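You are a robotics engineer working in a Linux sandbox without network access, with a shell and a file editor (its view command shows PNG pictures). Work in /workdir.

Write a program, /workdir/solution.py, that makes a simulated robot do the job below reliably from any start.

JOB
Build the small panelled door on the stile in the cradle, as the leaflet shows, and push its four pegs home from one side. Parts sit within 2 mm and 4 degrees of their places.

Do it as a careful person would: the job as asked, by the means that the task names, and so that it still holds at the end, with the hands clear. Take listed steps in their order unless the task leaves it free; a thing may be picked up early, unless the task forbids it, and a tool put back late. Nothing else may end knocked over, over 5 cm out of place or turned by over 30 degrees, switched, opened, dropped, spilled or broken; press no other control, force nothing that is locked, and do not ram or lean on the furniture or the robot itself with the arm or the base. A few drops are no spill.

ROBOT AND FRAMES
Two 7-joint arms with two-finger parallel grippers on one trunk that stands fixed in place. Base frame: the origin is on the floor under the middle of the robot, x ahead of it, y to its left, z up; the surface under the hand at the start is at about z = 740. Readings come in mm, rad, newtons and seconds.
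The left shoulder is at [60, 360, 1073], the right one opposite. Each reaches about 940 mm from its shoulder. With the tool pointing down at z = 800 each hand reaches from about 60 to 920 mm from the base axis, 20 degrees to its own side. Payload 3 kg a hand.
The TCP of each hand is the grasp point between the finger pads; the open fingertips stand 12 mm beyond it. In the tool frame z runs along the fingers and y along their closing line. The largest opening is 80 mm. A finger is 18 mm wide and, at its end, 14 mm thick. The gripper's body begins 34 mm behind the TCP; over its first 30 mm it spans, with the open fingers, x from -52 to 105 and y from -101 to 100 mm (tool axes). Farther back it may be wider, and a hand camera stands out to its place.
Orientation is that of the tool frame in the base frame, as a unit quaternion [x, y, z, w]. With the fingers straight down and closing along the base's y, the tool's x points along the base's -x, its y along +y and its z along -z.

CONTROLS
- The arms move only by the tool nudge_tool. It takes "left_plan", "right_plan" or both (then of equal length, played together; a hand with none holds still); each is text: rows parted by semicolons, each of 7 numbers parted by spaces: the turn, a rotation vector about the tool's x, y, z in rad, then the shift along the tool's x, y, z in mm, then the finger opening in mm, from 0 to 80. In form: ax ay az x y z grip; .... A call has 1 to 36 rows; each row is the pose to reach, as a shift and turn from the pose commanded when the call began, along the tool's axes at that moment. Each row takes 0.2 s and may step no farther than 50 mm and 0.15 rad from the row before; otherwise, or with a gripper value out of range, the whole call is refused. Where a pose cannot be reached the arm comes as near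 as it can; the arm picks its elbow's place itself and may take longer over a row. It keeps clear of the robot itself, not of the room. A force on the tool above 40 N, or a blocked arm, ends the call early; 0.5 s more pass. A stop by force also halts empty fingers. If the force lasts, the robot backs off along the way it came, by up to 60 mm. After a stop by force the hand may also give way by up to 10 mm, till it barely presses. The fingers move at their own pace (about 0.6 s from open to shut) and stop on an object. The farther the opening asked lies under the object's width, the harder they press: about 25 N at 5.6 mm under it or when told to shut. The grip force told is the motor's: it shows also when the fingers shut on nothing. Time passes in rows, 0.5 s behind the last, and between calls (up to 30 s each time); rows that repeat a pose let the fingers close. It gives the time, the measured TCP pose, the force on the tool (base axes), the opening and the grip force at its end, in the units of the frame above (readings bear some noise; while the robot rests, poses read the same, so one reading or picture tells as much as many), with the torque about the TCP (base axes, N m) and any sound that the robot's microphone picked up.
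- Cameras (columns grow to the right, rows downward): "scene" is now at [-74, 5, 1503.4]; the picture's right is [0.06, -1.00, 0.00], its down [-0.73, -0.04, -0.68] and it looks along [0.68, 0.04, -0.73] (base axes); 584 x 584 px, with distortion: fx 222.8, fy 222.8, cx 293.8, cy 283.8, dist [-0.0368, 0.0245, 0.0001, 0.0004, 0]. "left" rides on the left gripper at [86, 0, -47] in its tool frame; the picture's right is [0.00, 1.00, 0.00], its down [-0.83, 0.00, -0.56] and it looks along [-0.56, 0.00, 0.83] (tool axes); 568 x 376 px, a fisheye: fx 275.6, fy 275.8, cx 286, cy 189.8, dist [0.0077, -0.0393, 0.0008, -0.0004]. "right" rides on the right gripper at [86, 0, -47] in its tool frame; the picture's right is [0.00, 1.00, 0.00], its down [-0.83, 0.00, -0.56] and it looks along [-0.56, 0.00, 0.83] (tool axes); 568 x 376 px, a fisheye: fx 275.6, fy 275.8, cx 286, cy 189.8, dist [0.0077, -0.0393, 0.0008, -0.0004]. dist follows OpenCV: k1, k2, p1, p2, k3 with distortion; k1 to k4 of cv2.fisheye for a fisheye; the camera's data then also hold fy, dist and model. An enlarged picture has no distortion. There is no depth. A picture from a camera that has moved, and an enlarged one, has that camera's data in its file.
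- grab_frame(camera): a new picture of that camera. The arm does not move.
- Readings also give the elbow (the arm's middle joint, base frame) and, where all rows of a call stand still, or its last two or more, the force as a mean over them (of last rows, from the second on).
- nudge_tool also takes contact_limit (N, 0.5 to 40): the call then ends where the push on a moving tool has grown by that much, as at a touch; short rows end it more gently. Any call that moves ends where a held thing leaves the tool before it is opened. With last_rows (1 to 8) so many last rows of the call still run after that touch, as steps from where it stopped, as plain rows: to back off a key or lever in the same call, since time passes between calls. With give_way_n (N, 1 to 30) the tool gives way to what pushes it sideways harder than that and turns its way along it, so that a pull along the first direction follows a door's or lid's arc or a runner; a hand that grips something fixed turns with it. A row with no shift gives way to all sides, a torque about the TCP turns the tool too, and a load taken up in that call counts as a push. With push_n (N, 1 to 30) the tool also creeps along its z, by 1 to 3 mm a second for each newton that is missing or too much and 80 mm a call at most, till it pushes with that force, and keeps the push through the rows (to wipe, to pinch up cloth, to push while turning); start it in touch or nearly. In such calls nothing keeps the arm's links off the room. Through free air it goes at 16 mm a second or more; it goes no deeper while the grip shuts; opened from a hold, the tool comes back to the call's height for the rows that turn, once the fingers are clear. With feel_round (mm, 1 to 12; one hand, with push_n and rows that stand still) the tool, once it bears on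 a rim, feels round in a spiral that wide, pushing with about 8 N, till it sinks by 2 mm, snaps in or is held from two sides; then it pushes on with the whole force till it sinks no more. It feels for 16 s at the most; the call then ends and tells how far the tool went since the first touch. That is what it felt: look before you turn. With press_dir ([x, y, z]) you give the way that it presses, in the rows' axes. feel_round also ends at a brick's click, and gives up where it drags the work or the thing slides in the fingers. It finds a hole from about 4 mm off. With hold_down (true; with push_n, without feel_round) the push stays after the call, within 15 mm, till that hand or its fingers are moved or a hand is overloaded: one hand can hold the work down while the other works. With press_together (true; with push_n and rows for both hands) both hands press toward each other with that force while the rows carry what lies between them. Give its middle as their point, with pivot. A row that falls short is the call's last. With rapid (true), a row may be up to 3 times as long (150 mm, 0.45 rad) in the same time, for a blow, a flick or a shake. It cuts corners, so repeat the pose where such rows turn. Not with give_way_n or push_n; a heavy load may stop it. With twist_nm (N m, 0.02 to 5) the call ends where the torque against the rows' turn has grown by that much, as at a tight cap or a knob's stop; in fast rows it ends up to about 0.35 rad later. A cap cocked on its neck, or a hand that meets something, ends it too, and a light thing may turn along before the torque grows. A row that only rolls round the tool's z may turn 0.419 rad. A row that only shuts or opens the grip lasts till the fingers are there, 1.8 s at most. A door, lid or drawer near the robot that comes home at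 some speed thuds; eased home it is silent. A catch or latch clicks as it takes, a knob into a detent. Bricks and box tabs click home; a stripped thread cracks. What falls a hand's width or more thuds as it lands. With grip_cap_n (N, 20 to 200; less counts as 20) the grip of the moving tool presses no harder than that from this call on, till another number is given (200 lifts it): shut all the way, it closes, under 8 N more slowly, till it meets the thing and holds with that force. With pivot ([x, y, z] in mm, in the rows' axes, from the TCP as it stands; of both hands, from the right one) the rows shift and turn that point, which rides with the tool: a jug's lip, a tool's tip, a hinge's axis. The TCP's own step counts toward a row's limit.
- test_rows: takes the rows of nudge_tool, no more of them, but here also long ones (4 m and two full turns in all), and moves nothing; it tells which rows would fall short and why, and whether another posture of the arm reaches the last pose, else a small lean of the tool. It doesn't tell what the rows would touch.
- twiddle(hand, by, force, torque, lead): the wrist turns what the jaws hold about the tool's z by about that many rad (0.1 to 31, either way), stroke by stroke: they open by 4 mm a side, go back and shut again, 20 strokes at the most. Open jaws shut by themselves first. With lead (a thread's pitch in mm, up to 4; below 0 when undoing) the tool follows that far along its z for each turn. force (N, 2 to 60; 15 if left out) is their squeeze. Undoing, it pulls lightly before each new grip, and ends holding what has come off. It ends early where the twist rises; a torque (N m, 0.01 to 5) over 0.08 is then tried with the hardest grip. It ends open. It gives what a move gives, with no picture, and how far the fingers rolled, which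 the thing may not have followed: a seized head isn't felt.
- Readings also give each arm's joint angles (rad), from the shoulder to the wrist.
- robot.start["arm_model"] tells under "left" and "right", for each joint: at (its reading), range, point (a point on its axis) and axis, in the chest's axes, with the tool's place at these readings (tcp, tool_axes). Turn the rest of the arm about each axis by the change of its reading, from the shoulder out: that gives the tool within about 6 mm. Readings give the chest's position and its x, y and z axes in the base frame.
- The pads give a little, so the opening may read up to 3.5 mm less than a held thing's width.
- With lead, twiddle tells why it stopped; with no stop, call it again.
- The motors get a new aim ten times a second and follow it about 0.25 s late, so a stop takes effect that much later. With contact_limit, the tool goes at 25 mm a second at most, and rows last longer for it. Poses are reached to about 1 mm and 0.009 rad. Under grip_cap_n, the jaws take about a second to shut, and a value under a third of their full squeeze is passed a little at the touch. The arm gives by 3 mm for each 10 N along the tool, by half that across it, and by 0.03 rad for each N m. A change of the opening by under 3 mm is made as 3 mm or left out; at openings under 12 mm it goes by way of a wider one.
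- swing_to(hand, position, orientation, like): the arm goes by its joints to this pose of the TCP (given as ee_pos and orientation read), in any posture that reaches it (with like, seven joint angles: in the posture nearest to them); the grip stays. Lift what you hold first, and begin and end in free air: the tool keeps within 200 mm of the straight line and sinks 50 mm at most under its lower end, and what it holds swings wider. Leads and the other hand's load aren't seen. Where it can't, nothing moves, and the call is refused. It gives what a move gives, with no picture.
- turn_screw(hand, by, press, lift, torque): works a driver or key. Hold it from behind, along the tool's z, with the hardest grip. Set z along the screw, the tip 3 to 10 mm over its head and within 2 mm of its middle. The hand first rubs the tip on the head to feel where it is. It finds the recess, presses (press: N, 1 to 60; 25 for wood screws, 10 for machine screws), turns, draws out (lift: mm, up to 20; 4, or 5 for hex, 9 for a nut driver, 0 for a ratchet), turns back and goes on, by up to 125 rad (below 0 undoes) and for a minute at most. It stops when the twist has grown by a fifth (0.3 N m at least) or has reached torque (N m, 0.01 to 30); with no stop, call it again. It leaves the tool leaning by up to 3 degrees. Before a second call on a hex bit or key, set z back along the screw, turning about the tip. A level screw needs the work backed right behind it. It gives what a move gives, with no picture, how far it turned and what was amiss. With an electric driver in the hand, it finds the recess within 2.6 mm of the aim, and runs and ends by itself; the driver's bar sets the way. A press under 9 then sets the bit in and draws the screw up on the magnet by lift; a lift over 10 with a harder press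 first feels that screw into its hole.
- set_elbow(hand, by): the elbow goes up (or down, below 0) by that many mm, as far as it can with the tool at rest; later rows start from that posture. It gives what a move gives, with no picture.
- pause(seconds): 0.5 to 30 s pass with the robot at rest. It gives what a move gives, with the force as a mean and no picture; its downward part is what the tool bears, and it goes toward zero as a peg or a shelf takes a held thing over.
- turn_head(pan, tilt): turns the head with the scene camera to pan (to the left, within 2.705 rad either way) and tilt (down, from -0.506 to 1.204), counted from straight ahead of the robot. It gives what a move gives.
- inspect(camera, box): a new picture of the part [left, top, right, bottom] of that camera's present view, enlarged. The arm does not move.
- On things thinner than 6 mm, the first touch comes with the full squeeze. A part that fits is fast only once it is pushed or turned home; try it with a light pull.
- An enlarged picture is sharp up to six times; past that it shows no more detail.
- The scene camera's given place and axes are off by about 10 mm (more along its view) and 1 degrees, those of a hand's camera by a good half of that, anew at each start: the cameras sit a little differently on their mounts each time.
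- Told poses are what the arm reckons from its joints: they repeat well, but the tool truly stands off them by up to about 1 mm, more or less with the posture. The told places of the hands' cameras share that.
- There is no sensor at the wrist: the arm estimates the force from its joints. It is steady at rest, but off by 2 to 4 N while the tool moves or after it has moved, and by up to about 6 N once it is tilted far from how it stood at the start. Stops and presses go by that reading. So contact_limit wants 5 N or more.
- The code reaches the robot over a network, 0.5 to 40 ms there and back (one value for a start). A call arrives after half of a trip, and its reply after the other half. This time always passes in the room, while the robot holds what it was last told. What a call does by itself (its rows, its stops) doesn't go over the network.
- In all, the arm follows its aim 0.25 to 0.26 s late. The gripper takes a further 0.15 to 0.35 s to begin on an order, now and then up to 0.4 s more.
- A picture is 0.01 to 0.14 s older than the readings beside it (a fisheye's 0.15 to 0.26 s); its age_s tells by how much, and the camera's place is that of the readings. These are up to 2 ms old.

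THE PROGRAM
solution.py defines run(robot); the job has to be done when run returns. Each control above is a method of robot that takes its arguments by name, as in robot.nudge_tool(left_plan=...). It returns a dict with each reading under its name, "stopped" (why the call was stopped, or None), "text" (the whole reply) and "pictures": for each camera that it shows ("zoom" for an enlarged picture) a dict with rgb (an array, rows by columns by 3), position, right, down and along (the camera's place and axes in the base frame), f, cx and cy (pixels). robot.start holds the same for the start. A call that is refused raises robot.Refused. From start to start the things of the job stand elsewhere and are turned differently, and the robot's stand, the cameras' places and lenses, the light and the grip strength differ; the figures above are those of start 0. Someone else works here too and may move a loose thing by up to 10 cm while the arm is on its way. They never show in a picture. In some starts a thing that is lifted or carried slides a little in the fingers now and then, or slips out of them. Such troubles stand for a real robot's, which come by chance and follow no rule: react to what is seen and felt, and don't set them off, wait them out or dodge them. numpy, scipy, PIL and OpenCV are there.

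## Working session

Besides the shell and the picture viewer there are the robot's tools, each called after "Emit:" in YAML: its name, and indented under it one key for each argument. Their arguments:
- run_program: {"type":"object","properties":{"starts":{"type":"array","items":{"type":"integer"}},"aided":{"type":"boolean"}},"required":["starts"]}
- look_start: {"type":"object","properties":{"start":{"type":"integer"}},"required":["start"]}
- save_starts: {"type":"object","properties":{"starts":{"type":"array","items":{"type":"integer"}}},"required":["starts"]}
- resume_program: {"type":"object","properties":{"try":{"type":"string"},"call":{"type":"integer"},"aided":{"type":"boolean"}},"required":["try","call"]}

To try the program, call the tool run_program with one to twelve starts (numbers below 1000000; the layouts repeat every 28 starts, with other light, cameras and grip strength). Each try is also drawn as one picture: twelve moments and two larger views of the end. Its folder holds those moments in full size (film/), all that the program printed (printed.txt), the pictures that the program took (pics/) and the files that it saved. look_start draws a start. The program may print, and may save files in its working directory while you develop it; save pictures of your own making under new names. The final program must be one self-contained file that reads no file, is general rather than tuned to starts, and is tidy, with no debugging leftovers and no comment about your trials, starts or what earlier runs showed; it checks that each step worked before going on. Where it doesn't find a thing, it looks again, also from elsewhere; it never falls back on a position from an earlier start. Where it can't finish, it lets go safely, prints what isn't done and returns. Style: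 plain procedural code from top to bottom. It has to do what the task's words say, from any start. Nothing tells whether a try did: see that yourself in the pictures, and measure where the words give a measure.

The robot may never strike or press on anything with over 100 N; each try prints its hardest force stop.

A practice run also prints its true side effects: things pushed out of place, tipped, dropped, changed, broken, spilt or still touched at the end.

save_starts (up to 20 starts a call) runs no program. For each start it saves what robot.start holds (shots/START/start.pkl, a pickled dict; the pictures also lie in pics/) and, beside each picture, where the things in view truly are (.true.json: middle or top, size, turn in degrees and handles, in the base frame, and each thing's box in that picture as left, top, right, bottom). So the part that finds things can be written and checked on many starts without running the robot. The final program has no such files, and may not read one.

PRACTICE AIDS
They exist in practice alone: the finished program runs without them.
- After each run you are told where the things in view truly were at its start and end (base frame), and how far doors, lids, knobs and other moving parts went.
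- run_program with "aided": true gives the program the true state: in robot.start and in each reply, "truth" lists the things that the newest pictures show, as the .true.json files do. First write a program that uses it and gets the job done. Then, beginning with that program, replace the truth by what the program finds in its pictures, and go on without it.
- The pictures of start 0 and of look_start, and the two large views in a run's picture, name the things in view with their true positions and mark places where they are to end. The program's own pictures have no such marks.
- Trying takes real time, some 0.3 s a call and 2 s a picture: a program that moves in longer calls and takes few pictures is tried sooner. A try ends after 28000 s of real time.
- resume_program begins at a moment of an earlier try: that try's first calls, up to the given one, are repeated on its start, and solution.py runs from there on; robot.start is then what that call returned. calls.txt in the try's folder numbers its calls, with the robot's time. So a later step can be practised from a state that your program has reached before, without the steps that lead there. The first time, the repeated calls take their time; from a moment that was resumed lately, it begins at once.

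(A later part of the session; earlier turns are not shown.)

```bash
cd /workdir && cat src/60_planning.py src/65_looking.py
```

```text
# ---------------------------------------------------------------- choosing grips and postures

PLAY = 10           # the jaws open this much wider than the part
STAND_OFF = 70      # the hand looks at a part from this far before it takes it
HAND_OVER = 4       # what passing a part to the other hand costs against other choices


def face_grips(shape, axis, middle, half, spots, price=0):
    """Tool poses on a part, with widths and costs, that close along an axis on a block with the pads at the spots."""
    axes = np.roll(np.eye(3), 1 - axis, axis=1)
    turns = (frame(axes) @ spin(Y, np.arange(0, 360, 15))[:, None] @ np.array(HALF_TURNS[::2])).reshape(-1, 4, 4)
    tools = (frame(p=spots)[:, None] @ turns @ shift(z=-3)).reshape(-1, 4, 4)
    pads = carry(tools, grid(np.linspace(-8, 8, 5), [0], np.linspace(-5, 11, 5)))
    on_face = (abs(pads - middle) <= half).all(2).mean(1)
    palm = box_gap(put_balls(tools, PALM), (frame(p=-shape['boxes'][:, 0]), shape['boxes'][:, 1]))
    cost = price + 1.5 * (1 - on_face) + (norm(tools[:, :3, 3], axis=1) / 70) ** 2 + np.maximum(0, 8 - palm) / 12
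    good = (on_face >= .55) & (palm > 3)
    return dict(tool=tools[good], width=np.full(good.sum(), 2. * half[axis]), cost=cost[good])


def grips_of(kind):
    shape = SHAPES[kind]
    middle, half = shape['boxes'][0]
    if kind == 'peg':
        slanted = [spin(X, roll) @ shift(-14.5) @ spin(Y, 90 + tilt) @ spin(Z, 180) @ shift(z=-3)
                   for roll, tilt in grid((0, -11, 11, -22, 22), (30, 35, 60))]
        upright = [shift(-12, 0, 8.3) @ DOWN @ S for S in HALF_TURNS[::2]]
        tools = np.array(slanted + upright)
        sets = [dict(tool=tools, width=np.full(len(tools), 13.), cost=1 + abs(tools[:, 2, 1]) + 2 * (tools[:, 2, 2] < -.99))]
    elif kind == 'panel':
        sets = [face_grips(shape, 0, middle, (7, 28.5, 38), grid([0], (-22, -8, 0, 8, 22), (-34, -29, 29, 34)))]
    elif kind == 'stile':
        along = (-70, -25, 0, 25, 70)
        sets = [face_grips(shape, 0, middle, half, grid([0], along, (-8, 8))),
                face_grips(shape, 2, middle, half, grid((-4, 4), along, [0]))]
    else:
        along = (-40, -20, 0, 20, 40)
        sets = [face_grips(shape, 1, middle, half, grid((-6, -2, 2, 6), [0], along)),
                face_grips(shape, 0, middle, half, grid([0], (-10, 0, 10), along))]
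        for z in (-68, 68):
            sets += [face_grips(shape, 0, (0, 0, z), (3.9, 13, 14), [(0, 0, z)], 1),
                     face_grips(shape, 1, (0, 0, z), (12, 13, 14), grid((-3, 3), [0], [z]), 2)]
    return {key: np.concatenate([grips[key] for grips in sets]) for key in sets[0]}


GRIPS = {kind: grips_of(kind) for kind in SHAPES if kind != 'jig'}


def swept_hand(width):
    """Balls that cover a hand as it comes up to a part of this width, shuts, opens and leaves."""
    spheres = hand_balls(width + PLAY)
    fingers = spheres[len(PALM):]
    return np.r_[spheres, hand_balls(width)[len(PALM):], fingers - [0, 0, 15, 0], fingers - [0, 0, 30, 0], spheres - [0, 0, 45, 0]]


def crowding(hand, tools, widths, boxes, stroke, margin=2.2):
    """A cost for each tool pose and its straight stroke: infinite out of reach or where the hand would touch something."""
    cost = np.zeros(len(tools))
    shifts = frame(p=np.linspace(0, 1, 2 + int(norm(stroke) / 45))[:, None] * stroke)
    for T in shifts[[0, -1]]:
        local = rotate(flip(tools[:, :3, :3]), arms[hand]['points'][0] - carry(T, tools[:, :3, 3])) + [0, 0, 207]
        cost[(np.hypot(norm(local[:, :2], axis=1) - 88, local[:, 2]) > 716) | (local[:, 2] > 520)] = np.inf
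    for width in set(widths):
        for k, T in enumerate(shifts):
            live = np.flatnonzero(np.isfinite(cost) & (widths == width))
            if len(live):
                gap = box_gap(put_balls(T @ tools[live], hand_balls(width) if k else swept_hand(width)), boxes)
                cost[live] = np.maximum(cost[live], np.where(gap < margin, np.inf, np.maximum(0, 8 - gap) / 6))
    return cost


def boxes_near(point, skip):
    to_box, half = obstacles(skip)
    near = norm(np.maximum(abs(carry(to_box, [point])[:, 0]) - half, 0), axis=1) < 330
    return to_box[near], half[near]


def reaches_into(name, other, lifts=(0,)):
    """How deep a part reaches into the bulk of another, at most, when it is lifted by these heights."""
    skin = carry(pose_of(name), shape_of(name)['skin'])
    return depth_inside(np.concatenate([skin + z * Z for z in lifts]), obstacles(set(things) - {other}))


def wedge_of(name):
    """If the part is one of two rails that stick together: the one with its tenon in the other's groove, and that other."""
    rails = [rail for rail in loose() if 'rail' in rail and not things[rail].get('lost')]
    return next((pair for pair in itertools.permutations(rails, 2) if name in pair and reaches_into(*pair) > 4.5), ())


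def lever_of(wedge):
    """The direction in which the first of two wedged rails stands out from the second."""
    A, B = (pose_of(name) for name in wedge)
    return A[:3, 2] * np.sign(A[:3, 2] @ (A - B)[:3, 3])


def ways_in(name, goals):
    """The goals, each with every turn of the part that leaves it looking the same."""
    return [dict(goal, pose=goal['pose'] @ S, turn=S) for goal in goals for S in SYMMETRIES[things[name]['kind']]]


def placing_costs(name, hand, grips, goals, margin=2.2):
    """For each goal and grip, how hard it is to put the part there, before the arm's posture is known."""
    return np.array([goal['cost'] + crowding(hand, goal['pose'] @ grips['tool'], grips['width'],
                                             boxes_near(goal['pose'][:3, 3], [name]), -goal['way'] * (goal['depth'] + 35), margin)
                     for goal in goals]).reshape(len(goals), len(grips['width']))


def held_costs(name, goals, margin):
    """The same for the grip in which a part is held now."""
    grip = dict(tool=inv(things[name]['grip'])[None], width=np.array([things[name]['width']]))
    return placing_costs(name, things[name]['hand'], grip, goals, margin)[:, 0]


def plan_placing(name, hand, tool, goals, costs):
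    """The cheapest goal for a part held at tool: cost, goal and the posture in which to arrive before it."""
    best, other = (np.inf, None, None), arm_balls(OTHER[hand], resting_posture(OTHER[hand]))
    for k in np.argsort(costs):
        if costs[k] + .1 < best[0]:
            goal, T = goals[k], goals[k]['pose'] @ tool
            poses = [frame(p=-goal['way'] * back) @ T for back in np.linspace(goal['depth'] + 35, 0, 2 + goal['depth'] // 60)]
            cost, posture = best_posture(hand, poses + [T @ shift(z=-45)], obstacles([name]), other)
            best = min(best, (costs[k] + cost, goal, posture), key=lambda b: b[0])
    return best


def cheapest_grip(name, hand, costs, goals, plan_taking, ceiling=np.inf):
    """Weighs grips by what plan_taking(index) asks for them and by what is still to do with the part afterwards."""
    grips = GRIPS[things[name]['kind']]
    for tool in things[name].get('failed', ()):
        costs = costs + 2 * (abs(grips['tool'] - tool) / [.4, .4, .4, 12] < 1).all((1, 2))
    if wedge_of(name):
        outer = grips['tool'][:, 2, 3] * np.sign(pose_of(name)[:3, 2] @ lever_of(wedge_of(name)))
        costs = costs + (68 - outer) / 7 + 8 * abs(grips['tool'][:, 0, 1])
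    live = np.flatnonzero(np.isfinite(costs))
    placing = placing_costs(name, hand, {key: rows[live] for key, rows in grips.items()}, goals)
    passing = np.inf if things[name]['kind'] == 'peg' else HAND_OVER
    passing = passing + np.maximum(0, 1 - norm(grips['tool'][live, :3, 3], axis=1) / 40)
    least = costs[live] + np.minimum(placing.min(0, initial=np.inf), passing)
    best, found = (ceiling, None), 0
    for k in np.argsort(least):
        if least[k] + .3 < best[0] and found < 25:
            onward = min(plan_placing(name, hand, grips['tool'][live[k]], goals, placing[:, k])[0], passing[k])
            if costs[live[k]] + onward < best[0]:
                cost, plan = plan_taking(live[k])
                found += np.isfinite(cost)
                if costs[live[k]] + onward + cost < best[0]:
                    best = costs[live[k]] + onward + cost, dict(plan, hand=hand, width=grips['width'][live[k]],
                                                                tool=grips['tool'][live[k]])
    return best


def way_out(name):
    """How a part leaves its place: pegs along their axis, all else upwards."""
    T = pose_of(name)
    return -35 * T[:3, 0] if things[name]['kind'] == 'peg' and T[2, 3] > BENCH + 35 else 60 * Z


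def plan_pick(name, goals, without=()):
    """The cost and plan of the best way to pick a part up. At the edge of its reach the hand takes it askew, and it settles in the jaws."""
    grips, T, stroke = GRIPS[things[name]['kind']], pose_of(name), way_out(name)
    boxes, best = boxes_near(T[:3, 3], [name, *without]), (np.inf, None)
    for size in (0, 6, 9, 12, 15, 18) if things[name]['kind'] != 'peg' else [0]:
        for hand, skew in itertools.product(HANDS, {size, -size}):
            tools = T @ grips['tool'] @ shift(z=3) @ spin(X, skew) @ shift(z=-3)
            costs = grips['cost'] + size / 6 + crowding(hand, tools, grips['width'] + size / 3, boxes, stroke)
            other = arm_balls(OTHER[hand], resting_posture(OTHER[hand]))

            def plan_taking(k):
                poses = [tools[k] @ shift(z=-STAND_OFF), tools[k], frame(p=stroke) @ tools[k]]
                cost, posture = best_posture(hand, poses, obstacles(), other)
                return cost, dict(posture=posture, skew=skew)
            best = min(best, cheapest_grip(name, hand, costs, goals, plan_taking, best[0]), key=lambda b: b[0])
        if best[0] < size / 6 + 3 + HAND_OVER:
            break
    return best


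def plan_hand_over(name, goals):
    """The best grip for the other hand, and postures in which the two hands meet over the bench."""
    thing, grips = things[name], GRIPS[things[name]['kind']]
    giver, taker, held = thing['hand'], OTHER[thing['hand']], inv(thing['grip'])
    rotations = Rotation.random(3000, random_state=0).as_matrix()
    boxes, giver_hand = obstacles(held_by(giver)), put_balls(held, swept_hand(thing['width']))
    for other in set(held_by(giver)) - {name}:
        skin = carry(held @ things[other]['grip'], shape_of(other)['skin'])
        giver_hand = np.r_[giver_hand, np.c_[skin, np.full(len(skin), -8)]]
    middle = carry(pose_of('jig'), (-190, 0, 190)) * [1, .3, 1]

    def plan_taking(k):
        tool, best = grips['tool'][k], (np.inf, None)
        gap = ball_gap(put_balls(tool, swept_hand(grips['width'][k])), giver_hand)
        if gap < 10:
            return best
        natural = sum(rotations @ T[:3, 2] @ (.5, -.7 * SIDE[hand], -.5) for hand, T in ((giver, held), (taker, tool)))
        for T in frame(rotations[np.argsort(-natural)[:12]], middle):
            if box_gap(put_balls(T, np.r_[giver_hand, put_balls(tool, swept_hand(40))]), boxes) > 30:
                cost, offer = best_posture(giver, [T @ held, T @ held @ shift(z=-STAND_OFF)], boxes)
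                if cost < best[0]:
                    more, posture = best_posture(taker, [T @ tool @ shift(z=-STAND_OFF), T @ tool], boxes, arm_balls(giver, offer))
                    best = min(best, (cost + more, dict(offer=offer, posture=posture, skew=0)), key=lambda b: b[0])
        return best[0] + max(0, 25 - gap) / 15, best[1]
    apart_enough = norm(grips['tool'][:, :3, 3] - held[:3, 3], axis=1) > 30
    return cheapest_grip(name, taker, np.where(apart_enough, grips['cost'], np.inf), goals, plan_taking)[1]


def plan_press(name, spot, way, stroke):
    """The hand, its posture on the way in and the tool pose in which the shut fingertips touch a spot on a part."""
    side = unit(np.cross(way, (.3, .9, .1)))
    base, best = frame(np.c_[np.cross(side, way), side, way], spot), (np.inf, None)
    changes = grid(np.arange(0, 360, 15), (0, 15, -15, 30, -30, 45, -45))
    tools = base @ spin(Z, changes[:, 0]) @ spin(Y, changes[:, 1]) @ frame(p=np.sign(changes[:, 1:]) * 8 * X - 12 * Z)
    for hand in HANDS:
        costs = abs(changes[:, 1]) / 20 + crowding(hand, frame(p=way * stroke) @ tools, np.full(len(tools), -PLAY / 2),
                                                   boxes_near(spot, [name]), -way * 40)
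        for k in np.argsort(costs)[:40]:
            if costs[k] < best[0]:
                poses = [frame(p=way * ahead) @ tools[k] for ahead in (-45, stroke + 8)]
                cost, posture = best_posture(hand, poses, obstacles(), arm_balls(OTHER[hand], resting_posture(OTHER[hand])))
                best = min(best, (costs[k] + cost, dict(hand=hand, posture=posture, tool=tools[k])), key=lambda b: b[0])
    return best[1]


def viewpoint(hand, points, azimuth, elevation, distance, later=()):
    """A posture from which the hand's camera sees the points, as nearly as can be from the given side.

    later are poses that the other hand will take: it must keep off them all, and see past the first."""
    target, boxes, best = np.mean(points, 0), obstacles(held_by(hand)), (np.inf, None)
    other = [arm_balls(OTHER[hand], q) for q in [None] + [q for T in later for q in nearest_posture(OTHER[hand], T)]]
    hiding, screens = np.concatenate(other[:2]), {name: pose_of(name) for name in standing() if later}
    keep_off = np.concatenate([arm_balls(OTHER[hand], load=True)] + other[1:])
    changes = grid(np.arange(-60, 61, 15), (0, -12, 12, 24), (0, -30, 30), (8, -6, 20))
    costs = abs(changes - [0, 0, 0, 8]) @ (1 / 40, 1 / 30, 1 / 100, 1 / 50)
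    aiming = frame(np.array([[0, 0, 1], [1, 0, 0], [0, 1, 0.]]))
    for cost, (aside, up, roll, dip) in zip(np.sort(costs), changes[np.argsort(costs)]):
        C = frame(p=target) @ spin(Z, azimuth + aside) @ spin(Y, elevation + up) @ aiming @ shift(z=-distance)
        if cost + .1 < best[0]:
            T = C @ spin(X, -dip) @ spin(Z, roll) @ inv(CAMERA)
            spheres = put_balls(T, hand_balls(80))
            if box_gap(spheres, boxes) > 25 and ball_gap(spheres, keep_off) > 25:
                cost += 4 * (1 - in_sight(points, C[:3, 3], hiding, screens).mean())
                strained, posture = best_posture(hand, [T], boxes, keep_off)
                best = min(best, (cost + strained, posture), key=lambda b: b[0])
    return best[1]


# ---------------------------------------------------------------- looking

def look(robot, hand, *subjects):
    """A wide picture from where the hand stands, or one round the first set of points, and one round each further set."""
    note(robot.pause(seconds=.5))
    shots = []
    for points in subjects:
        low, high = np.array([98, 0]), np.array([474, 376])
        if points is not None:
            Q = carry(inv(arms[hand]['pose'] @ CAMERA @ arms[hand]['lens']), points)
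            uv = np.clip((286, 190) + 276 * unit(Q[:, :2]) * np.arctan2(norm(Q[:, :2], axis=1), Q[:, 2])[:, None], low, high)
            half = np.clip(np.ptp(uv, axis=0).max() / 2 + 8, 48, 150)
            middle = np.clip((uv.min(0) + uv.max(0)) / 2, low + half, high - half)
            low, high = middle - half, middle + half
        shots.append(robot.inspect(camera=hand, box=[int(v) for v in (*low, *high)])['pictures']['zoom'])
    return make_view(hand, shots)


def corners_of(name):
    return carry(pose_of(name), shape_of(name)['corners'])


def patch(centre, radius):
    return centre + grid((-radius, radius), (-radius, radius), [0])


def survey(robot, hand, centre, radius, sides):
    """Views of a round area from several sides, each an azimuth and an elevation."""
    views = []
    rest(robot, OTHER[hand])
    for azimuth, elevation in sides:
        posture = viewpoint(hand, patch(centre, radius / 2), azimuth, elevation, 190 + radius)
        if posture is not None:
            travel(robot, hand, posture)
            views.append(look(robot, hand, patch(centre, radius), *(patch(p, radius * .4) for p in patch(centre, radius * .4))))
    return views


def find_jig(robot):
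    """Finds the jig with the parts that stand on it, and calibrates the cameras. Returns the left hand's views."""
    for hand in HANDS:
        rest(robot, hand)
    for pan in (0, 20, -20):
        views = []
        for hand in HANDS:
            if pan:
                glide(robot, hand, forward(hand, resting_posture(hand))[0] @ spin(Z, pan) @ spin(Y, 15))
            views.append(look(robot, hand, None))
        board = find_board(views)
        if board is not None:
            things['jig'] = dict(kind='jig', pose=board)
            things.update({name: dict(kind=kind, pose=board @ T) for name, (kind, T) in ON_THE_JIG.items()})
            views = survey(robot, 'right', carry(board, (-20, -230, 40)), 150, ((0, 35), (-55, 55), (70, 55), (0, 80)))
            left = survey(robot, 'left', carry(board, (-10, 330, 20)), 210, ((0, 68), (60, 55), (-45, 50), (-95, 60)))
            if calibrate(views + left):
                return left
    raise Setback('the jig was not found')


def weigh_rails(views, names):
    """Adds what the views tell of holes and grooves, then makes one rail the middle one and turns the grooves right."""
    rails = [name for name in things if 'rail' in name]
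    for name in names:
        things[name]['votes'] = things[name].get('votes', 0) + rail_evidence(views, name)
    middle = max(rails, key=lambda name: things[name]['votes'][0] - things[name]['votes'][1:].max())
    for name in rails:
        thing = things[name]
        if not thing.get('joint'):
            thing['kind'] = 'middle rail' if name == middle else 'end rail'
            if thing['kind'] == 'end rail' and thing['votes'][2] > thing['votes'][1]:
                set_pose(name, pose_of(name) @ spin(Z, 180))
                thing['votes'] = thing['votes'][[0, 2, 1]]


def find_parts(robot, kinds, centre, views=()):
    """Looks for loose parts, given as name -> kind: near the centre first, then over the whole bench."""
    areas = [centre] + list(carry(pose_of('jig'), grid((-60, -260), (330, 0, -330), [20])))
    for needed, area in itertools.product(FOUND, sorted(areas, key=lambda p: norm(p - centre))):
        if not views:
            views = survey(robot, 'left' if area[1] > 0 else 'right', area, 210, ((0, 68), (60, 55), (-60, 55), (0, 45)))
            adjust(views)
        guesses = {}
        for name, kind in kinds.items():
            if name not in things:
                guesses[kind] = guesses.get(kind) or guess_poses(views, SHAPES[kind], area, 330)
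                if pick_out(views, name, kind, guesses[kind], needed) > needed and 'rail' in name:
                    things[name]['votes'] = rail_evidence(views, name)
        if all(name in things for name in kinds):
            adjust(views, [[name] for name in kinds])
            return weigh_rails(views, [])
        views = ()
    raise Setback('not found: ' + ', '.join(name for name in kinds if name not in things))


def view_suits(view):
    votes = np.concatenate([support([view], name) for name in standing()])
    return votes.sum() / (len(votes) + 150)


def settle(views):
    """Places each view by the things it shows, follows the jig, which stands loose, and measures how the door's parts lean."""
    jig, door = pose_of('jig'), ['stile'] + list(fitted().values())
    set_pose('stile', jig @ ON_THE_JIG['stile'][1])
    for joint in [joint for joint in JOINTS if joint in fitted()]:
        set_pose(fitted()[joint], frame(p=-way_into(joint) * things[fitted()[joint]]['proud']) @ seat_of(joint))
    for view in views:
        found = []
        for mm in (0, 2.5, 7):
            if max(found, default=[0])[0] < (.62 if mm < 5 else .42):
                view['slack'] = np.zeros(6)
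                if mm:
                    place_view(view, mm, .25)
                adjust([view], width=1.2, slack=(1.2 + mm / 2, .22))
                found.append((view_suits(view) - mm / 80, list(view['slack'])))
        view['slack'] = np.array(max(found)[1])
    riders = [name for name in standing() if abs(carry(inv(jig), pose_of(name)[:3, 3])[:2] / (170, 430)).max() < 1]
    adjust(views, [riders], spread=((.6, .6, .1), (.005, .005, .06)))
    adjust(views, [[name] for name in door], width=.7, spread=(.3, .3))
    for view in views:
        mount = CAMERA @ arms[view['hand']]['lens']
        arms[view['hand']]['error'] = mount @ twist(view['slack']) @ inv(mount)


def slides(name):
    """Poses to which a held part may have slid between the pads, as changes in its own frame."""
    pads = inv(things[name]['grip']) @ shift(z=3)
    reach = min(1, shape_of(name)['radius'] / 60)
    steps = grid(np.arange(-15, 16, 1.5) * reach, [0], np.arange(-9, 22, 1.5) * reach, np.arange(-30, 31, 1.5))
    return pads @ frame(turn(Y, np.radians(steps[:, 3])), steps[:, :3]) @ inv(pads)


def refit(views, name, changes=None, mm=2, degrees=2):
    """Measures a part anew where it is thought to be, or after the likeliest of the changes; tells how well it then suits."""
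    settle(views)
    shape, starts, found = shape_of(name), [pose_of(name)], []
    if changes is not None:
        others = pose_of(name) @ changes
        others = others[np.argsort(-likeness(views, shape, others, 100))[:200]]
        for T in others[np.argsort(-likeness(views, shape, others, 600))[:40]]:
            if len(starts) < 4 and min(largest_gap(name, T, start) for start in starts) > 3:
                starts.append(T)
    for T in starts:
        set_pose(name, T)
        search(views, [name], mm, degrees)
        for width in (1, .6):
            adjust(views, [[name]], [], width, (mm * .7, degrees * .7), slack=None)
        found.append((suits(views, name) - (.05 if found else 0), pose_of(name)))
    score, T = max(found, key=lambda f: f[0])
    set_pose(name, T if score > SEEN else starts[0])
    return score


def largest_gap(name, A, B):
    """How far the farthest corner of a part moves from one pose to the other."""
    return norm(carry(A, shape_of(name)['corners']) - carry(B, shape_of(name)['corners']), axis=1).max()


def as_told(hand, T):
    """The pose that the arm must be told for its tool to stand at T."""
    return T @ inv(arms[hand]['error'])
```

```bash
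cd /workdir && cat src/30_arm.py src/40_motion.py; cat dev/debug.py
```

```text
# ---------------------------------------------------------------- the arms: kinematics and clearance

def balls(radius, *axes):
    centres = grid(*axes)
    return np.c_[centres, np.full(len(centres), radius)]


PALM = np.r_[balls(19, [0], np.linspace(-84, 84, 9), (-54, -75, -96)), balls(7, (-7, 7), np.linspace(-90, 90, 15), [-41]),
             balls(28, [0], (-40, 0, 40), [-82]), balls(7, (-46, -36), (-10, 0, 10), (-52, -62, -72, -81)),
             balls(22, [90], [0], [-66]), balls(11, [42], [0], [-89]), balls(11, [62], [0], [-80]),
             balls(26, [0], (-70, 70), [-135]), balls(49, [0], [0], (-145, -195, -245))]
FINGER = np.r_[balls(3.5, (-5.5, 0, 5.5), (3.5, 11), (-3, 3, 8.5)), balls(6, (-4.5, 4.5), [14], [-11]),
               balls(6, (-4.5, 4.5), [18.5], (-19, -28))]
CAMERA = frame(np.array([[0, -.828, -.5607], [1, 0, 0], [0, -.5607, .828]]), (86, 0, -47))
DOWN = spin(Y, 180)


def hand_balls(opening):
    finger = FINGER + [0, opening / 2, 0, 0]
    return np.r_[PALM, finger, finger * [1, -1, 1, 1]]


def put_balls(T, spheres):
    centres = carry(T, spheres[:, :3])
    return np.concatenate([centres, np.broadcast_to(spheres[:, 3:], centres.shape[:-1] + (1,))], -1)


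def set_up_arms(start):
    chest = frame(np.array(start['chest axes']).T, start['chest position'])
    for hand in HANDS:
        model = start['arm_model'][hand]
        tool = frame(Rotation.from_matrix(np.array(model['tool_axes']).T).as_matrix(), model['tcp'])
        arms[hand] = dict(at=np.array(model['at']), range=np.array(model['range']), tool=chest @ tool,
                          points=carry(chest, model['point']), axes=unit(rotate(chest[:3, :3], model['axis'])),
                          opening=80, lens=np.eye(4), error=np.eye(4))
    note(start)
    for arm in arms.values():
        arm['aim'] = arm['pose']


def note(reply):
    for hand, arm in arms.items():
        arm['pose'] = frame(Rotation.from_quat(reply[hand + '_orientation']).as_matrix(), reply[hand + '_ee_pos'])
        arm['joints'] = np.array(reply[hand + '_joint angles'])
        arm['gap'] = reply[hand + '_finger_gap']
        arm['force'] = np.array(reply[hand + '_contact_force'])
    return reply


def forward(hand, joints):
    """Tool poses for rows of joint angles, and balls that cover the links."""
    arm = arms[hand]
    T, points, axes = np.eye(4), [], []
    for i, (point, axis) in enumerate(zip(arm['points'], arm['axes'])):
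        R = turn(axis, joints[..., i] - arm['at'][i])
        T = T @ frame(R, point - R @ point)
        points.append(T[..., :3, :3] @ point + T[..., :3, 3])
        axes.append(T[..., :3, :3] @ axis)
    shoulder, elbow, wrist, plate = points[0], points[3], points[4], -SIDE[hand] * axes[5]
    root = elbow + (wrist - elbow) * .3
    root = wrist + axes[4] * ((root - wrist) * axes[4]).sum(-1, keepdims=True)
    links = [((shoulder + points[2]) / 2, 75), (elbow, 85), (root, 65), ((root + wrist) / 2, 55), (wrist, 66),
             (wrist + 75 * plate, 52), ((root + wrist) / 2 + 60 * plate, 48)]
    return T @ arm['tool'], np.stack([np.concatenate([c, 0 * c[..., :1] + r], -1) for c, r in links], -2)


def angle_about(axis, a, b):
    return np.arctan2(np.cross(a, b) @ axis, (a * b).sum(-1) - (a @ axis) * (b @ axis))


def meet(axis_a, a, axis_b, b, branch):
    """The turns about two square axes that bring the vectors a and b together."""
    u, v = a @ axis_a, b @ axis_b
    w = branch * np.sqrt((b * b).sum(-1) - u * u - v * v)
    c = u[:, None] * axis_a + v[:, None] * axis_b + w[:, None] * np.cross(axis_a, axis_b)
    return angle_about(axis_a, a, c), angle_about(axis_b, b, c)


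@np.errstate(invalid='ignore')
def postures(hand, T):
    """The joint angles that reach T, solved in closed form for each setting of the last joint."""
    arm = arms[hand]
    axes, points, limits = arm['axes'], arm['points'], arm['range']
    t7 = np.linspace(*limits[6], 140) - arm['at'][6]
    G, R7 = T @ inv(arm['tool']), turn(axes[6], -t7)
    reach = points[0] - carry(G, R7 @ (points[4] - points[6]) + points[6])
    u, v = points[4] - points[3], points[0] - points[3]
    bend = angle_about(axes[3], u, v)
    t4 = bend - np.sign(bend) * np.arccos((u @ u + v @ v - (reach ** 2).sum(1)) / (2 * norm(u) * norm(v)))
    near = np.isfinite(t4)
    t7, t4, reach, R6 = t7[near], t4[near], reach[near], G[:3, :3] @ R7[near]
    R4, found = turn(axes[3], t4), []
    for branch in (-1, 1) if near.any() else ():
        t5, t6 = meet(axes[4], flip(R4) @ v - u, axes[5], rotate(flip(R6), reach), branch)
        R3 = R6 @ flip(R4 @ turn(axes[4], -t5) @ turn(axes[5], t6))
        for over in (-1, 1):
            t1, t2 = meet(axes[0], R3 @ axes[2], axes[1], axes[2] + 0 * reach, over)
            t3 = angle_about(axes[2], axes[1], flip(turn(axes[0], -t1) @ turn(axes[1], t2)) @ R3 @ axes[1])
            found.append(np.c_[-t1, t2, t3, t4, -t5, t6, t7] + arm['at'])
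    middle = limits.mean(1)
    q = (np.concatenate(found + [np.zeros((0, 7))]) - middle + np.pi) % (2 * np.pi) - np.pi + middle
    return q[((q > limits[:, 0] + .12) & (q < limits[:, 1] - .12)).all(1) & (q[:, 3] > .66) & (abs(q[:, 0]) < 1.9)]


def nearest_posture(hand, T, like=None):
    """The joint angles for T that are most like the given or the present ones, in a list that is empty out of reach."""
    options = postures(hand, T)
    return list(options[np.argsort(norm(options - (arms[hand]['joints'] if like is None else like), axis=1))[:1]])


def strain(hand, q):
    """Grows near the joints' limits, with a stretched arm and with the elbow swung aside."""
    limits = arms[hand]['range']
    tight = np.maximum(0, .45 - np.minimum(q - limits[:, 0], limits[:, 1] - q))
    return 12 * (tight ** 2).sum(-1) + 8 * np.maximum(0, 1 - q[..., 3]) ** 2 + .12 * (q[..., 0] ** 2 + q[..., 2] ** 2)


def obstacles(skip=()):
    """The boxes of everything but the named things: inverse poses and half sizes."""
    names = [name for name in things if name not in skip]
    if not names:
        return shift(z=-660)[None], np.array([[2000, 2000, 100.]])
    return (np.concatenate([inv(pose_of(name) @ frame(p=shape_of(name)['boxes'][:, 0])) for name in names]),
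            np.concatenate([shape_of(name)['boxes'][:, 1] for name in names]))


def box_gap(spheres, boxes):
    """The least gap between each set of balls and the boxes; below 0 they overlap."""
    to_box, half = (np.float32(a) for a in boxes)
    sets = np.float32(spheres).reshape((-1,) + spheres.shape[-2:])
    gaps = []
    for s in np.array_split(sets, 1 + sets.size * len(half) // 400000):
        out = [abs(s[..., :3] @ to_box[:, k, :3].T + to_box[:, k, 3]) - half[:, k] for k in range(3)]
        gap = np.sqrt(sum(np.maximum(d, 0) ** 2 for d in out)) + np.minimum(np.maximum(np.maximum(*out[:2]), out[2]), 0)
        gaps.append((gap.min(2) - s[..., 3]).min(1))
    return np.concatenate(gaps).reshape(spheres.shape[:-2])


def ball_gap(a, b):
    square = (a[..., :3] ** 2).sum(-1)[..., None] + (b[:, :3] ** 2).sum(1) - 2 * a[..., :3] @ b[:, :3].T
    return (np.sqrt(np.maximum(square, 0)) - a[..., 3:] - b[:, 3]).min((-1, -2))


def arm_balls(hand, q=None, load=False):
    """Balls that cover an arm and its hand, and with load also what it carries."""
    arm = arms[hand]
    T, links = forward(hand, arm['joints'] if q is None else q)
    spheres = hand_balls(arm['gap'])
    for name in held_by(hand) if load else ():
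        skin = carry(things[name]['grip'], shape_of(name)['skin'][::2])
        spheres = np.r_[spheres, np.c_[skin, np.zeros(len(skin))]]
    return np.concatenate([links, put_balls(arm['pose'] if q is None else T, spheres)], -2)


def best_posture(hand, poses, boxes, clear_of=None):
    """The easiest posture at the first pose from which the arm can follow the others: cost and angles."""
    first = postures(hand, poses[0])
    cost, last = strain(hand, first), first
    for T in poses[1:]:
        options = postures(hand, T) if len(first) else []
        if not len(options):
            return np.inf, None
        step = abs(last[:, None] - options).max(2)
        last = options[step.argmin(1)]
        cost = np.maximum(cost, strain(hand, last)) + np.where(step.min(1) > .55, np.inf, 0)
    if not len(first):
        return np.inf, None
    links = np.concatenate([forward(hand, first)[1], forward(hand, last)[1]], 1)
    cost = cost + np.where(box_gap(links, boxes) < 10, np.inf, 0)
    if clear_of is not None:
        cost = cost + np.where(ball_gap(links, clear_of) < 25, np.inf, 0)
    return cost.min(), first[cost.argmin()]


# ---------------------------------------------------------------- moving

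def glide(robot, hand, target, step=30, **limits):
    """Moves the tool in a straight line; tells whether it went all the way."""
    arm = arms[hand]
    way = untwist(inv(arm['aim']) @ target)
    count = int(min(36, max(1, np.ceil(norm(way[:3]) / step), np.ceil(norm(way[3:]) / .1))))
    rows = ';'.join(' '.join('%.5f' % v for v in (*way[3:] * k, *way[:3] * k, arm['opening']))
                    for k in np.arange(1, count + 1) / count)
    reply = note(robot.nudge_tool(**{hand + '_plan': rows}, **limits))
    stopped, arm['hindered'] = reply['stopped'], 'meet the other arm' in reply['text']
    if stopped and "row's line" in stopped:
        gone = (inv(arm['aim']) @ arm['pose'])[:3, 3] @ unit(way[:3]) / max(norm(way[:3]), .1)
        arm['aim'] = arm['aim'] @ twist(way * gone)
    elif stopped or apart(arm['pose'], target)[0] > 4 + norm(arm['force']):
        arm['aim'] = arm['pose']
    else:
        arm['aim'] = target
    return arm['aim'] is target


def push(robot, hand, way, distance, force):
    """Moves slowly along the way until the force is met; tells whether it went the whole distance."""
    legs = int(np.ceil(distance / 50))
    return all(glide(robot, hand, frame(p=way * distance / legs) @ arms[hand]['aim'], 1.5, contact_limit=force)
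               for _ in range(legs))


def set_jaws(robot, hand, opening):
    """Opens or shuts the jaws and waits till they stand still."""
    arm = arms[hand]
    arm['opening'] = min(opening, 80)
    for _ in range(4):
        before = arm['gap']
        note(robot.nudge_tool(**{hand + '_plan': ';'.join(['0 0 0 0 0 0 %.1f' % arm['opening']] * 3)}))
        if min(abs(arm['gap'] - before), abs(arm['gap'] - arm['opening'])) < 1:
            break


def route(hand, goal):
    """Postures through which the joints can go straight to the goal without touching anything."""
    start, limits = arms[hand]['joints'], arms[hand]['range']
    boxes = obstacles(held_by(hand) + held_by(OTHER[hand]))
    other = arm_balls(OTHER[hand], load=True)

    def room(q):
        spheres = arm_balls(hand, q, load=True)
        return np.minimum(box_gap(spheres, boxes), ball_gap(spheres[:, ::2], other[::2]) - 10)

    ends = np.array([start, goal])
    at_ends = room(ends)

    def free(a, b):
        q = np.linspace(a, b, int(abs(b - a).max() / .05) + 3)
        needed = np.minimum(30, at_ends - 2 + 60 * abs(q[:, None] - ends).max(2)).min(1)
        return all((room(q[k::4]) > needed[k::4]).all() for k in (2, 0, 1, 3) if len(q) > k)

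    if free(start, goal):
        return [goal]
    vias = []
    for q in (start, goal):
        for back, up in ((60, 0), (0, 60), (0, 140), (120, 60), (180, 150)):
            vias += nearest_posture(hand, shift(-back / 2, 0, up) @ forward(hand, q)[0] @ shift(z=-back / 2), q)
    mixed = start + (goal - start) * dice.uniform(0, 1, (240, 1)) + dice.normal(0, 1, (240, 7)) * dice.uniform(.1, .6, (240, 1))
    mixed = np.clip(mixed, limits[:, 0] + .25, limits[:, 1] - .25)
    mixed = mixed[(mixed[:, 3] > .9) & (mixed[:, 3] < 2.6) & (forward(hand, mixed)[0][:, 0, 3] > 330)]
    nodes = np.array([start, goal] + vias + list(mixed[room(mixed) > 40][:60]))
    length = norm(nodes[:, None] - nodes, axis=2) + .3
    length[0, 1], tested = np.inf, set()
    for _ in range(150):
        cost, before = length[0].copy(), np.zeros(len(nodes), int)
        for _ in range(4):
            through = cost[:, None] + length
            before = np.where(through.min(0) < cost, through.argmin(0), before)
            cost = np.minimum(cost, through.min(0))
        if not np.isfinite(cost[1]):
            break
        path = [1]
        while path[0]:
            path.insert(0, before[path[0]])
        legs = [leg for leg in zip(path, path[1:]) if leg not in tested]
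        for i, j in legs:
            if not free(nodes[i], nodes[j]):
                length[i, j] = length[j, i] = np.inf
                break
            tested.add((i, j))
        else:
            return list(nodes[path[1:]])
    raise Setback('no free way for the %s arm' % hand)


def swing(robot, hand, q, halvings=2):
    """One swing to the given joint angles; where that is refused, two of half the length."""
    arm, T = arms[hand], forward(hand, q)[0]
    try:
        reply = note(robot.swing_to(hand=hand, position=T[:3, 3].tolist(), like=q.tolist(),
                                    orientation=Rotation.from_matrix(T[:3, :3]).as_quat().tolist()))
    except robot.Refused as refusal:
        if not halvings:
            raise Setback('the %s arm would not swing: %s' % (hand, refusal))
        swing(robot, hand, (arm['joints'] + q) / 2, halvings - 1)
        return swing(robot, hand, q, halvings - 1)
    if reply['stopped'] or apart(arm['pose'], T)[0] > 5:
        arm['aim'] = arm['pose']
        raise Setback('the %s arm stopped on its way: %s' % (hand, reply['stopped']))
    arm['aim'] = T


def travel(robot, hand, goal):
    """Takes the arm through free air to the given joint angles, in short swings."""
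    arm, stride = arms[hand], .55 if held_by(hand) else .8
    arm['error'] = np.eye(4)
    for via in route(hand, goal):
        count = int(np.ceil(max(abs((via - arm['joints']) * [1, 1, 1, 1, 1, 1, .4]).max() / stride, .01)))
        for q in np.linspace(arm['joints'], via, count + 1)[1:]:
            swing(robot, hand, q)


def resting_posture(hand):
    """The arm on its own side, above and before the jig."""
    if 'rest' not in arms[hand]:
        options = postures(hand, shift(470, 380 * SIDE[hand], 1090) @ DOWN)
        arms[hand]['rest'] = options[strain(hand, options).argmin()]
    return arms[hand]['rest']


def rest(robot, hand):
    if abs(arms[hand]['joints'] - resting_posture(hand)).max() > .15:
        travel(robot, hand, resting_posture(hand))


import time, os, pickle, traceback, copy, builtins
from PIL import Image
np.set_printoptions(precision=2,suppress=True,linewidth=170)
_t0=time.time(); _n=[0]; _calls=[0]; _rt=[0]; _shots=[0]; _log=open('log.txt','w'); _sets=[]; _refits=[]
def say(*a): builtins.print('[%4.0f %3d]'%(time.time()-_t0,_calls[0]),*a,flush=True,file=_log)
def print(*a): say('!!!',*a); _sets.append(' '.join(map(str,a))[:70])
def pv(T): return untwist(T)*[1,1,1,57.3,57.3,57.3]
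def save_sheet(ims,tag):
    _n[0]+=1; M=np.concatenate(ims,1); Image.fromarray(M).save('v%03d_%s.jpg'%(_n[0],tag.replace(' ','_')),quality=80); return _n[0]
def wrap(fn,after=None,before=None):
    f=globals()[fn]
    def g(*a,**k):
        b=before(*a,**k) if before else None
        r=f(*a,**k)
        if after: after(r,b,*a,**k)
        return r
    globals()[fn]=g
def _mv(r,b,hand,shots): r['shots']=list(range(_shots[0]-len(shots),_shots[0]))
wrap('make_view',_mv)
def bare(views): return [{k:copy.deepcopy(x) for k,x in v.items() if k!='pictures'} for v in views]
def _pre(views,name,changes=None,*a):
    _refits.append(dict(things=copy.deepcopy(things),arms=copy.deepcopy(arms),views=bare(views),name=name,changes=None if changes is None else len(changes),args=a))
    return pose_of(name)
def _refit(r,b,views,name,*a,**k):
    n=save_sheet([overlay(v,i) for v in views for i in range(min(2,len(v['pictures'])))],name)
    say(' refit v%d'%n,name,'score %.2f'%r,'n',[len(support([v],name)) for v in views],'moved',np.round(pv(inv(b)@pose_of(name)),1),'at',np.round(pose_of(name)[:3,3],1),
        'views',np.array([view_suits(v) for v in views]),np.round([norm(v['slack'][:3]) for v in views],1),*(['gap',arms[things[name]['hand']]['gap']] if things[name].get('hand') else []))
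wrap('refit',_refit,_pre)
_finds=[]
def _pf(views,shape,centre,radius): _finds.append(dict(things=copy.deepcopy(things),arms=copy.deepcopy(arms),views=bare(views),centre=centre,kind=[k for k in SHAPES if SHAPES[k] is shape][0]))
wrap('guess_poses',None,_pf)
wrap('close_in',None,lambda robot,name,plan: say('take',name,things[name]['kind'],plan['hand'],'w',plan['width'],'skew',plan['skew'],'tcp in part',plan['tool'][:3,3],'z',(pose_of(name)@plan['tool'])[:3,2],'from',things[name].get('hand')))
wrap('set_jaws',lambda r,b,robot,hand,o: o==0 and say(' gap',hand,arms[hand]['gap']))
wrap('push',lambda r,b,robot,hand,way,d,f: say(' push',hand,'asked %.1f went %.1f'%(d,(arms[hand]['pose'][:3,3]-b)@way),'limit',f,r,'F',arms[hand]['force']),lambda robot,hand,*a: arms[hand]['pose'][:3,3])
wrap('insert',None,lambda robot,name,goal: say('insert',name,goal.get('joint'),things[name]['hand'],'short',goal['short'],'z',arms[things[name]['hand']]['pose'][:3,2]))
wrap('set_down',None,lambda robot,name: say('set down',name))
wrap('inspect_door',None,lambda robot: say('inspect'))
wrap('put_aside',None,lambda robot,name: say('put aside',name))
wrap('weigh_rails',lambda *a: say(' votes',{n:(t['kind'][:3],np.round(t['votes']-t['votes'].max()).tolist()) for n,t in things.items() if 'rail' in n and not t.get('joint')}))
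wrap('pick_out',lambda r,b,views,name,*a: say(' pick_out',name,'%.2f'%r,pose_of(name)[:3,3] if name in things else ''))
wrap('calibrate',lambda r,b,views: say('calibrated',r,pv(pose_of('jig')),[pv(arms[h]['lens']) for h in HANDS],np.array([support([v],'jig').mean() for v in views])))
wrap('measure_joint',lambda r,b,robot,name,joint,*a: say('SEATED',name,joint,np.array(misfit(name,joint)),'jig',pv(pose_of('jig'))[[0,1,2,5]]))
wrap('press_home',None,lambda robot,name: say('press',name,things[name]['proud']))
def _save(robot):
    pickle.dump((things,arms),open('state_%d.pkl'%_calls[0],'wb')); say('--- step')
wrap('next_step',None,_save)
class Spy:
    def __init__(s,r): s.r=r; s.start=r.start; s.Refused=r.Refused
    def __getattr__(s,k):
        f=getattr(s.r,k)
        def g(**kw):
            t=time.time(); rep=f(**kw); _calls[0]+=1; _rt[0]+=time.time()-t; _shots[0]+=k=='inspect'
            for l in rep.get('text','').split('\n'):
                if any(w in l.lower() for w in ('heard','stopped','short')) and 'as was asked' not in l: say('   TEXT',k,l[:160])
            return rep
        return g
_run=run
def run(robot):
    try: _run(Spy(robot))
    except Exception: say(traceback.format_exc()); _sets.append(traceback.format_exc()[-60:])
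    say('end; robot time',round(_rt[0]))
    pickle.dump(_finds,open('finds.pkl','wb')); pickle.dump(_refits,open('refits.pkl','wb'))
    builtins.print('fitted',len(fitted()),'proud',[round(float(things[n]['proud']),1) for n in fitted().values()],_sets[-6:],len(_sets))
```

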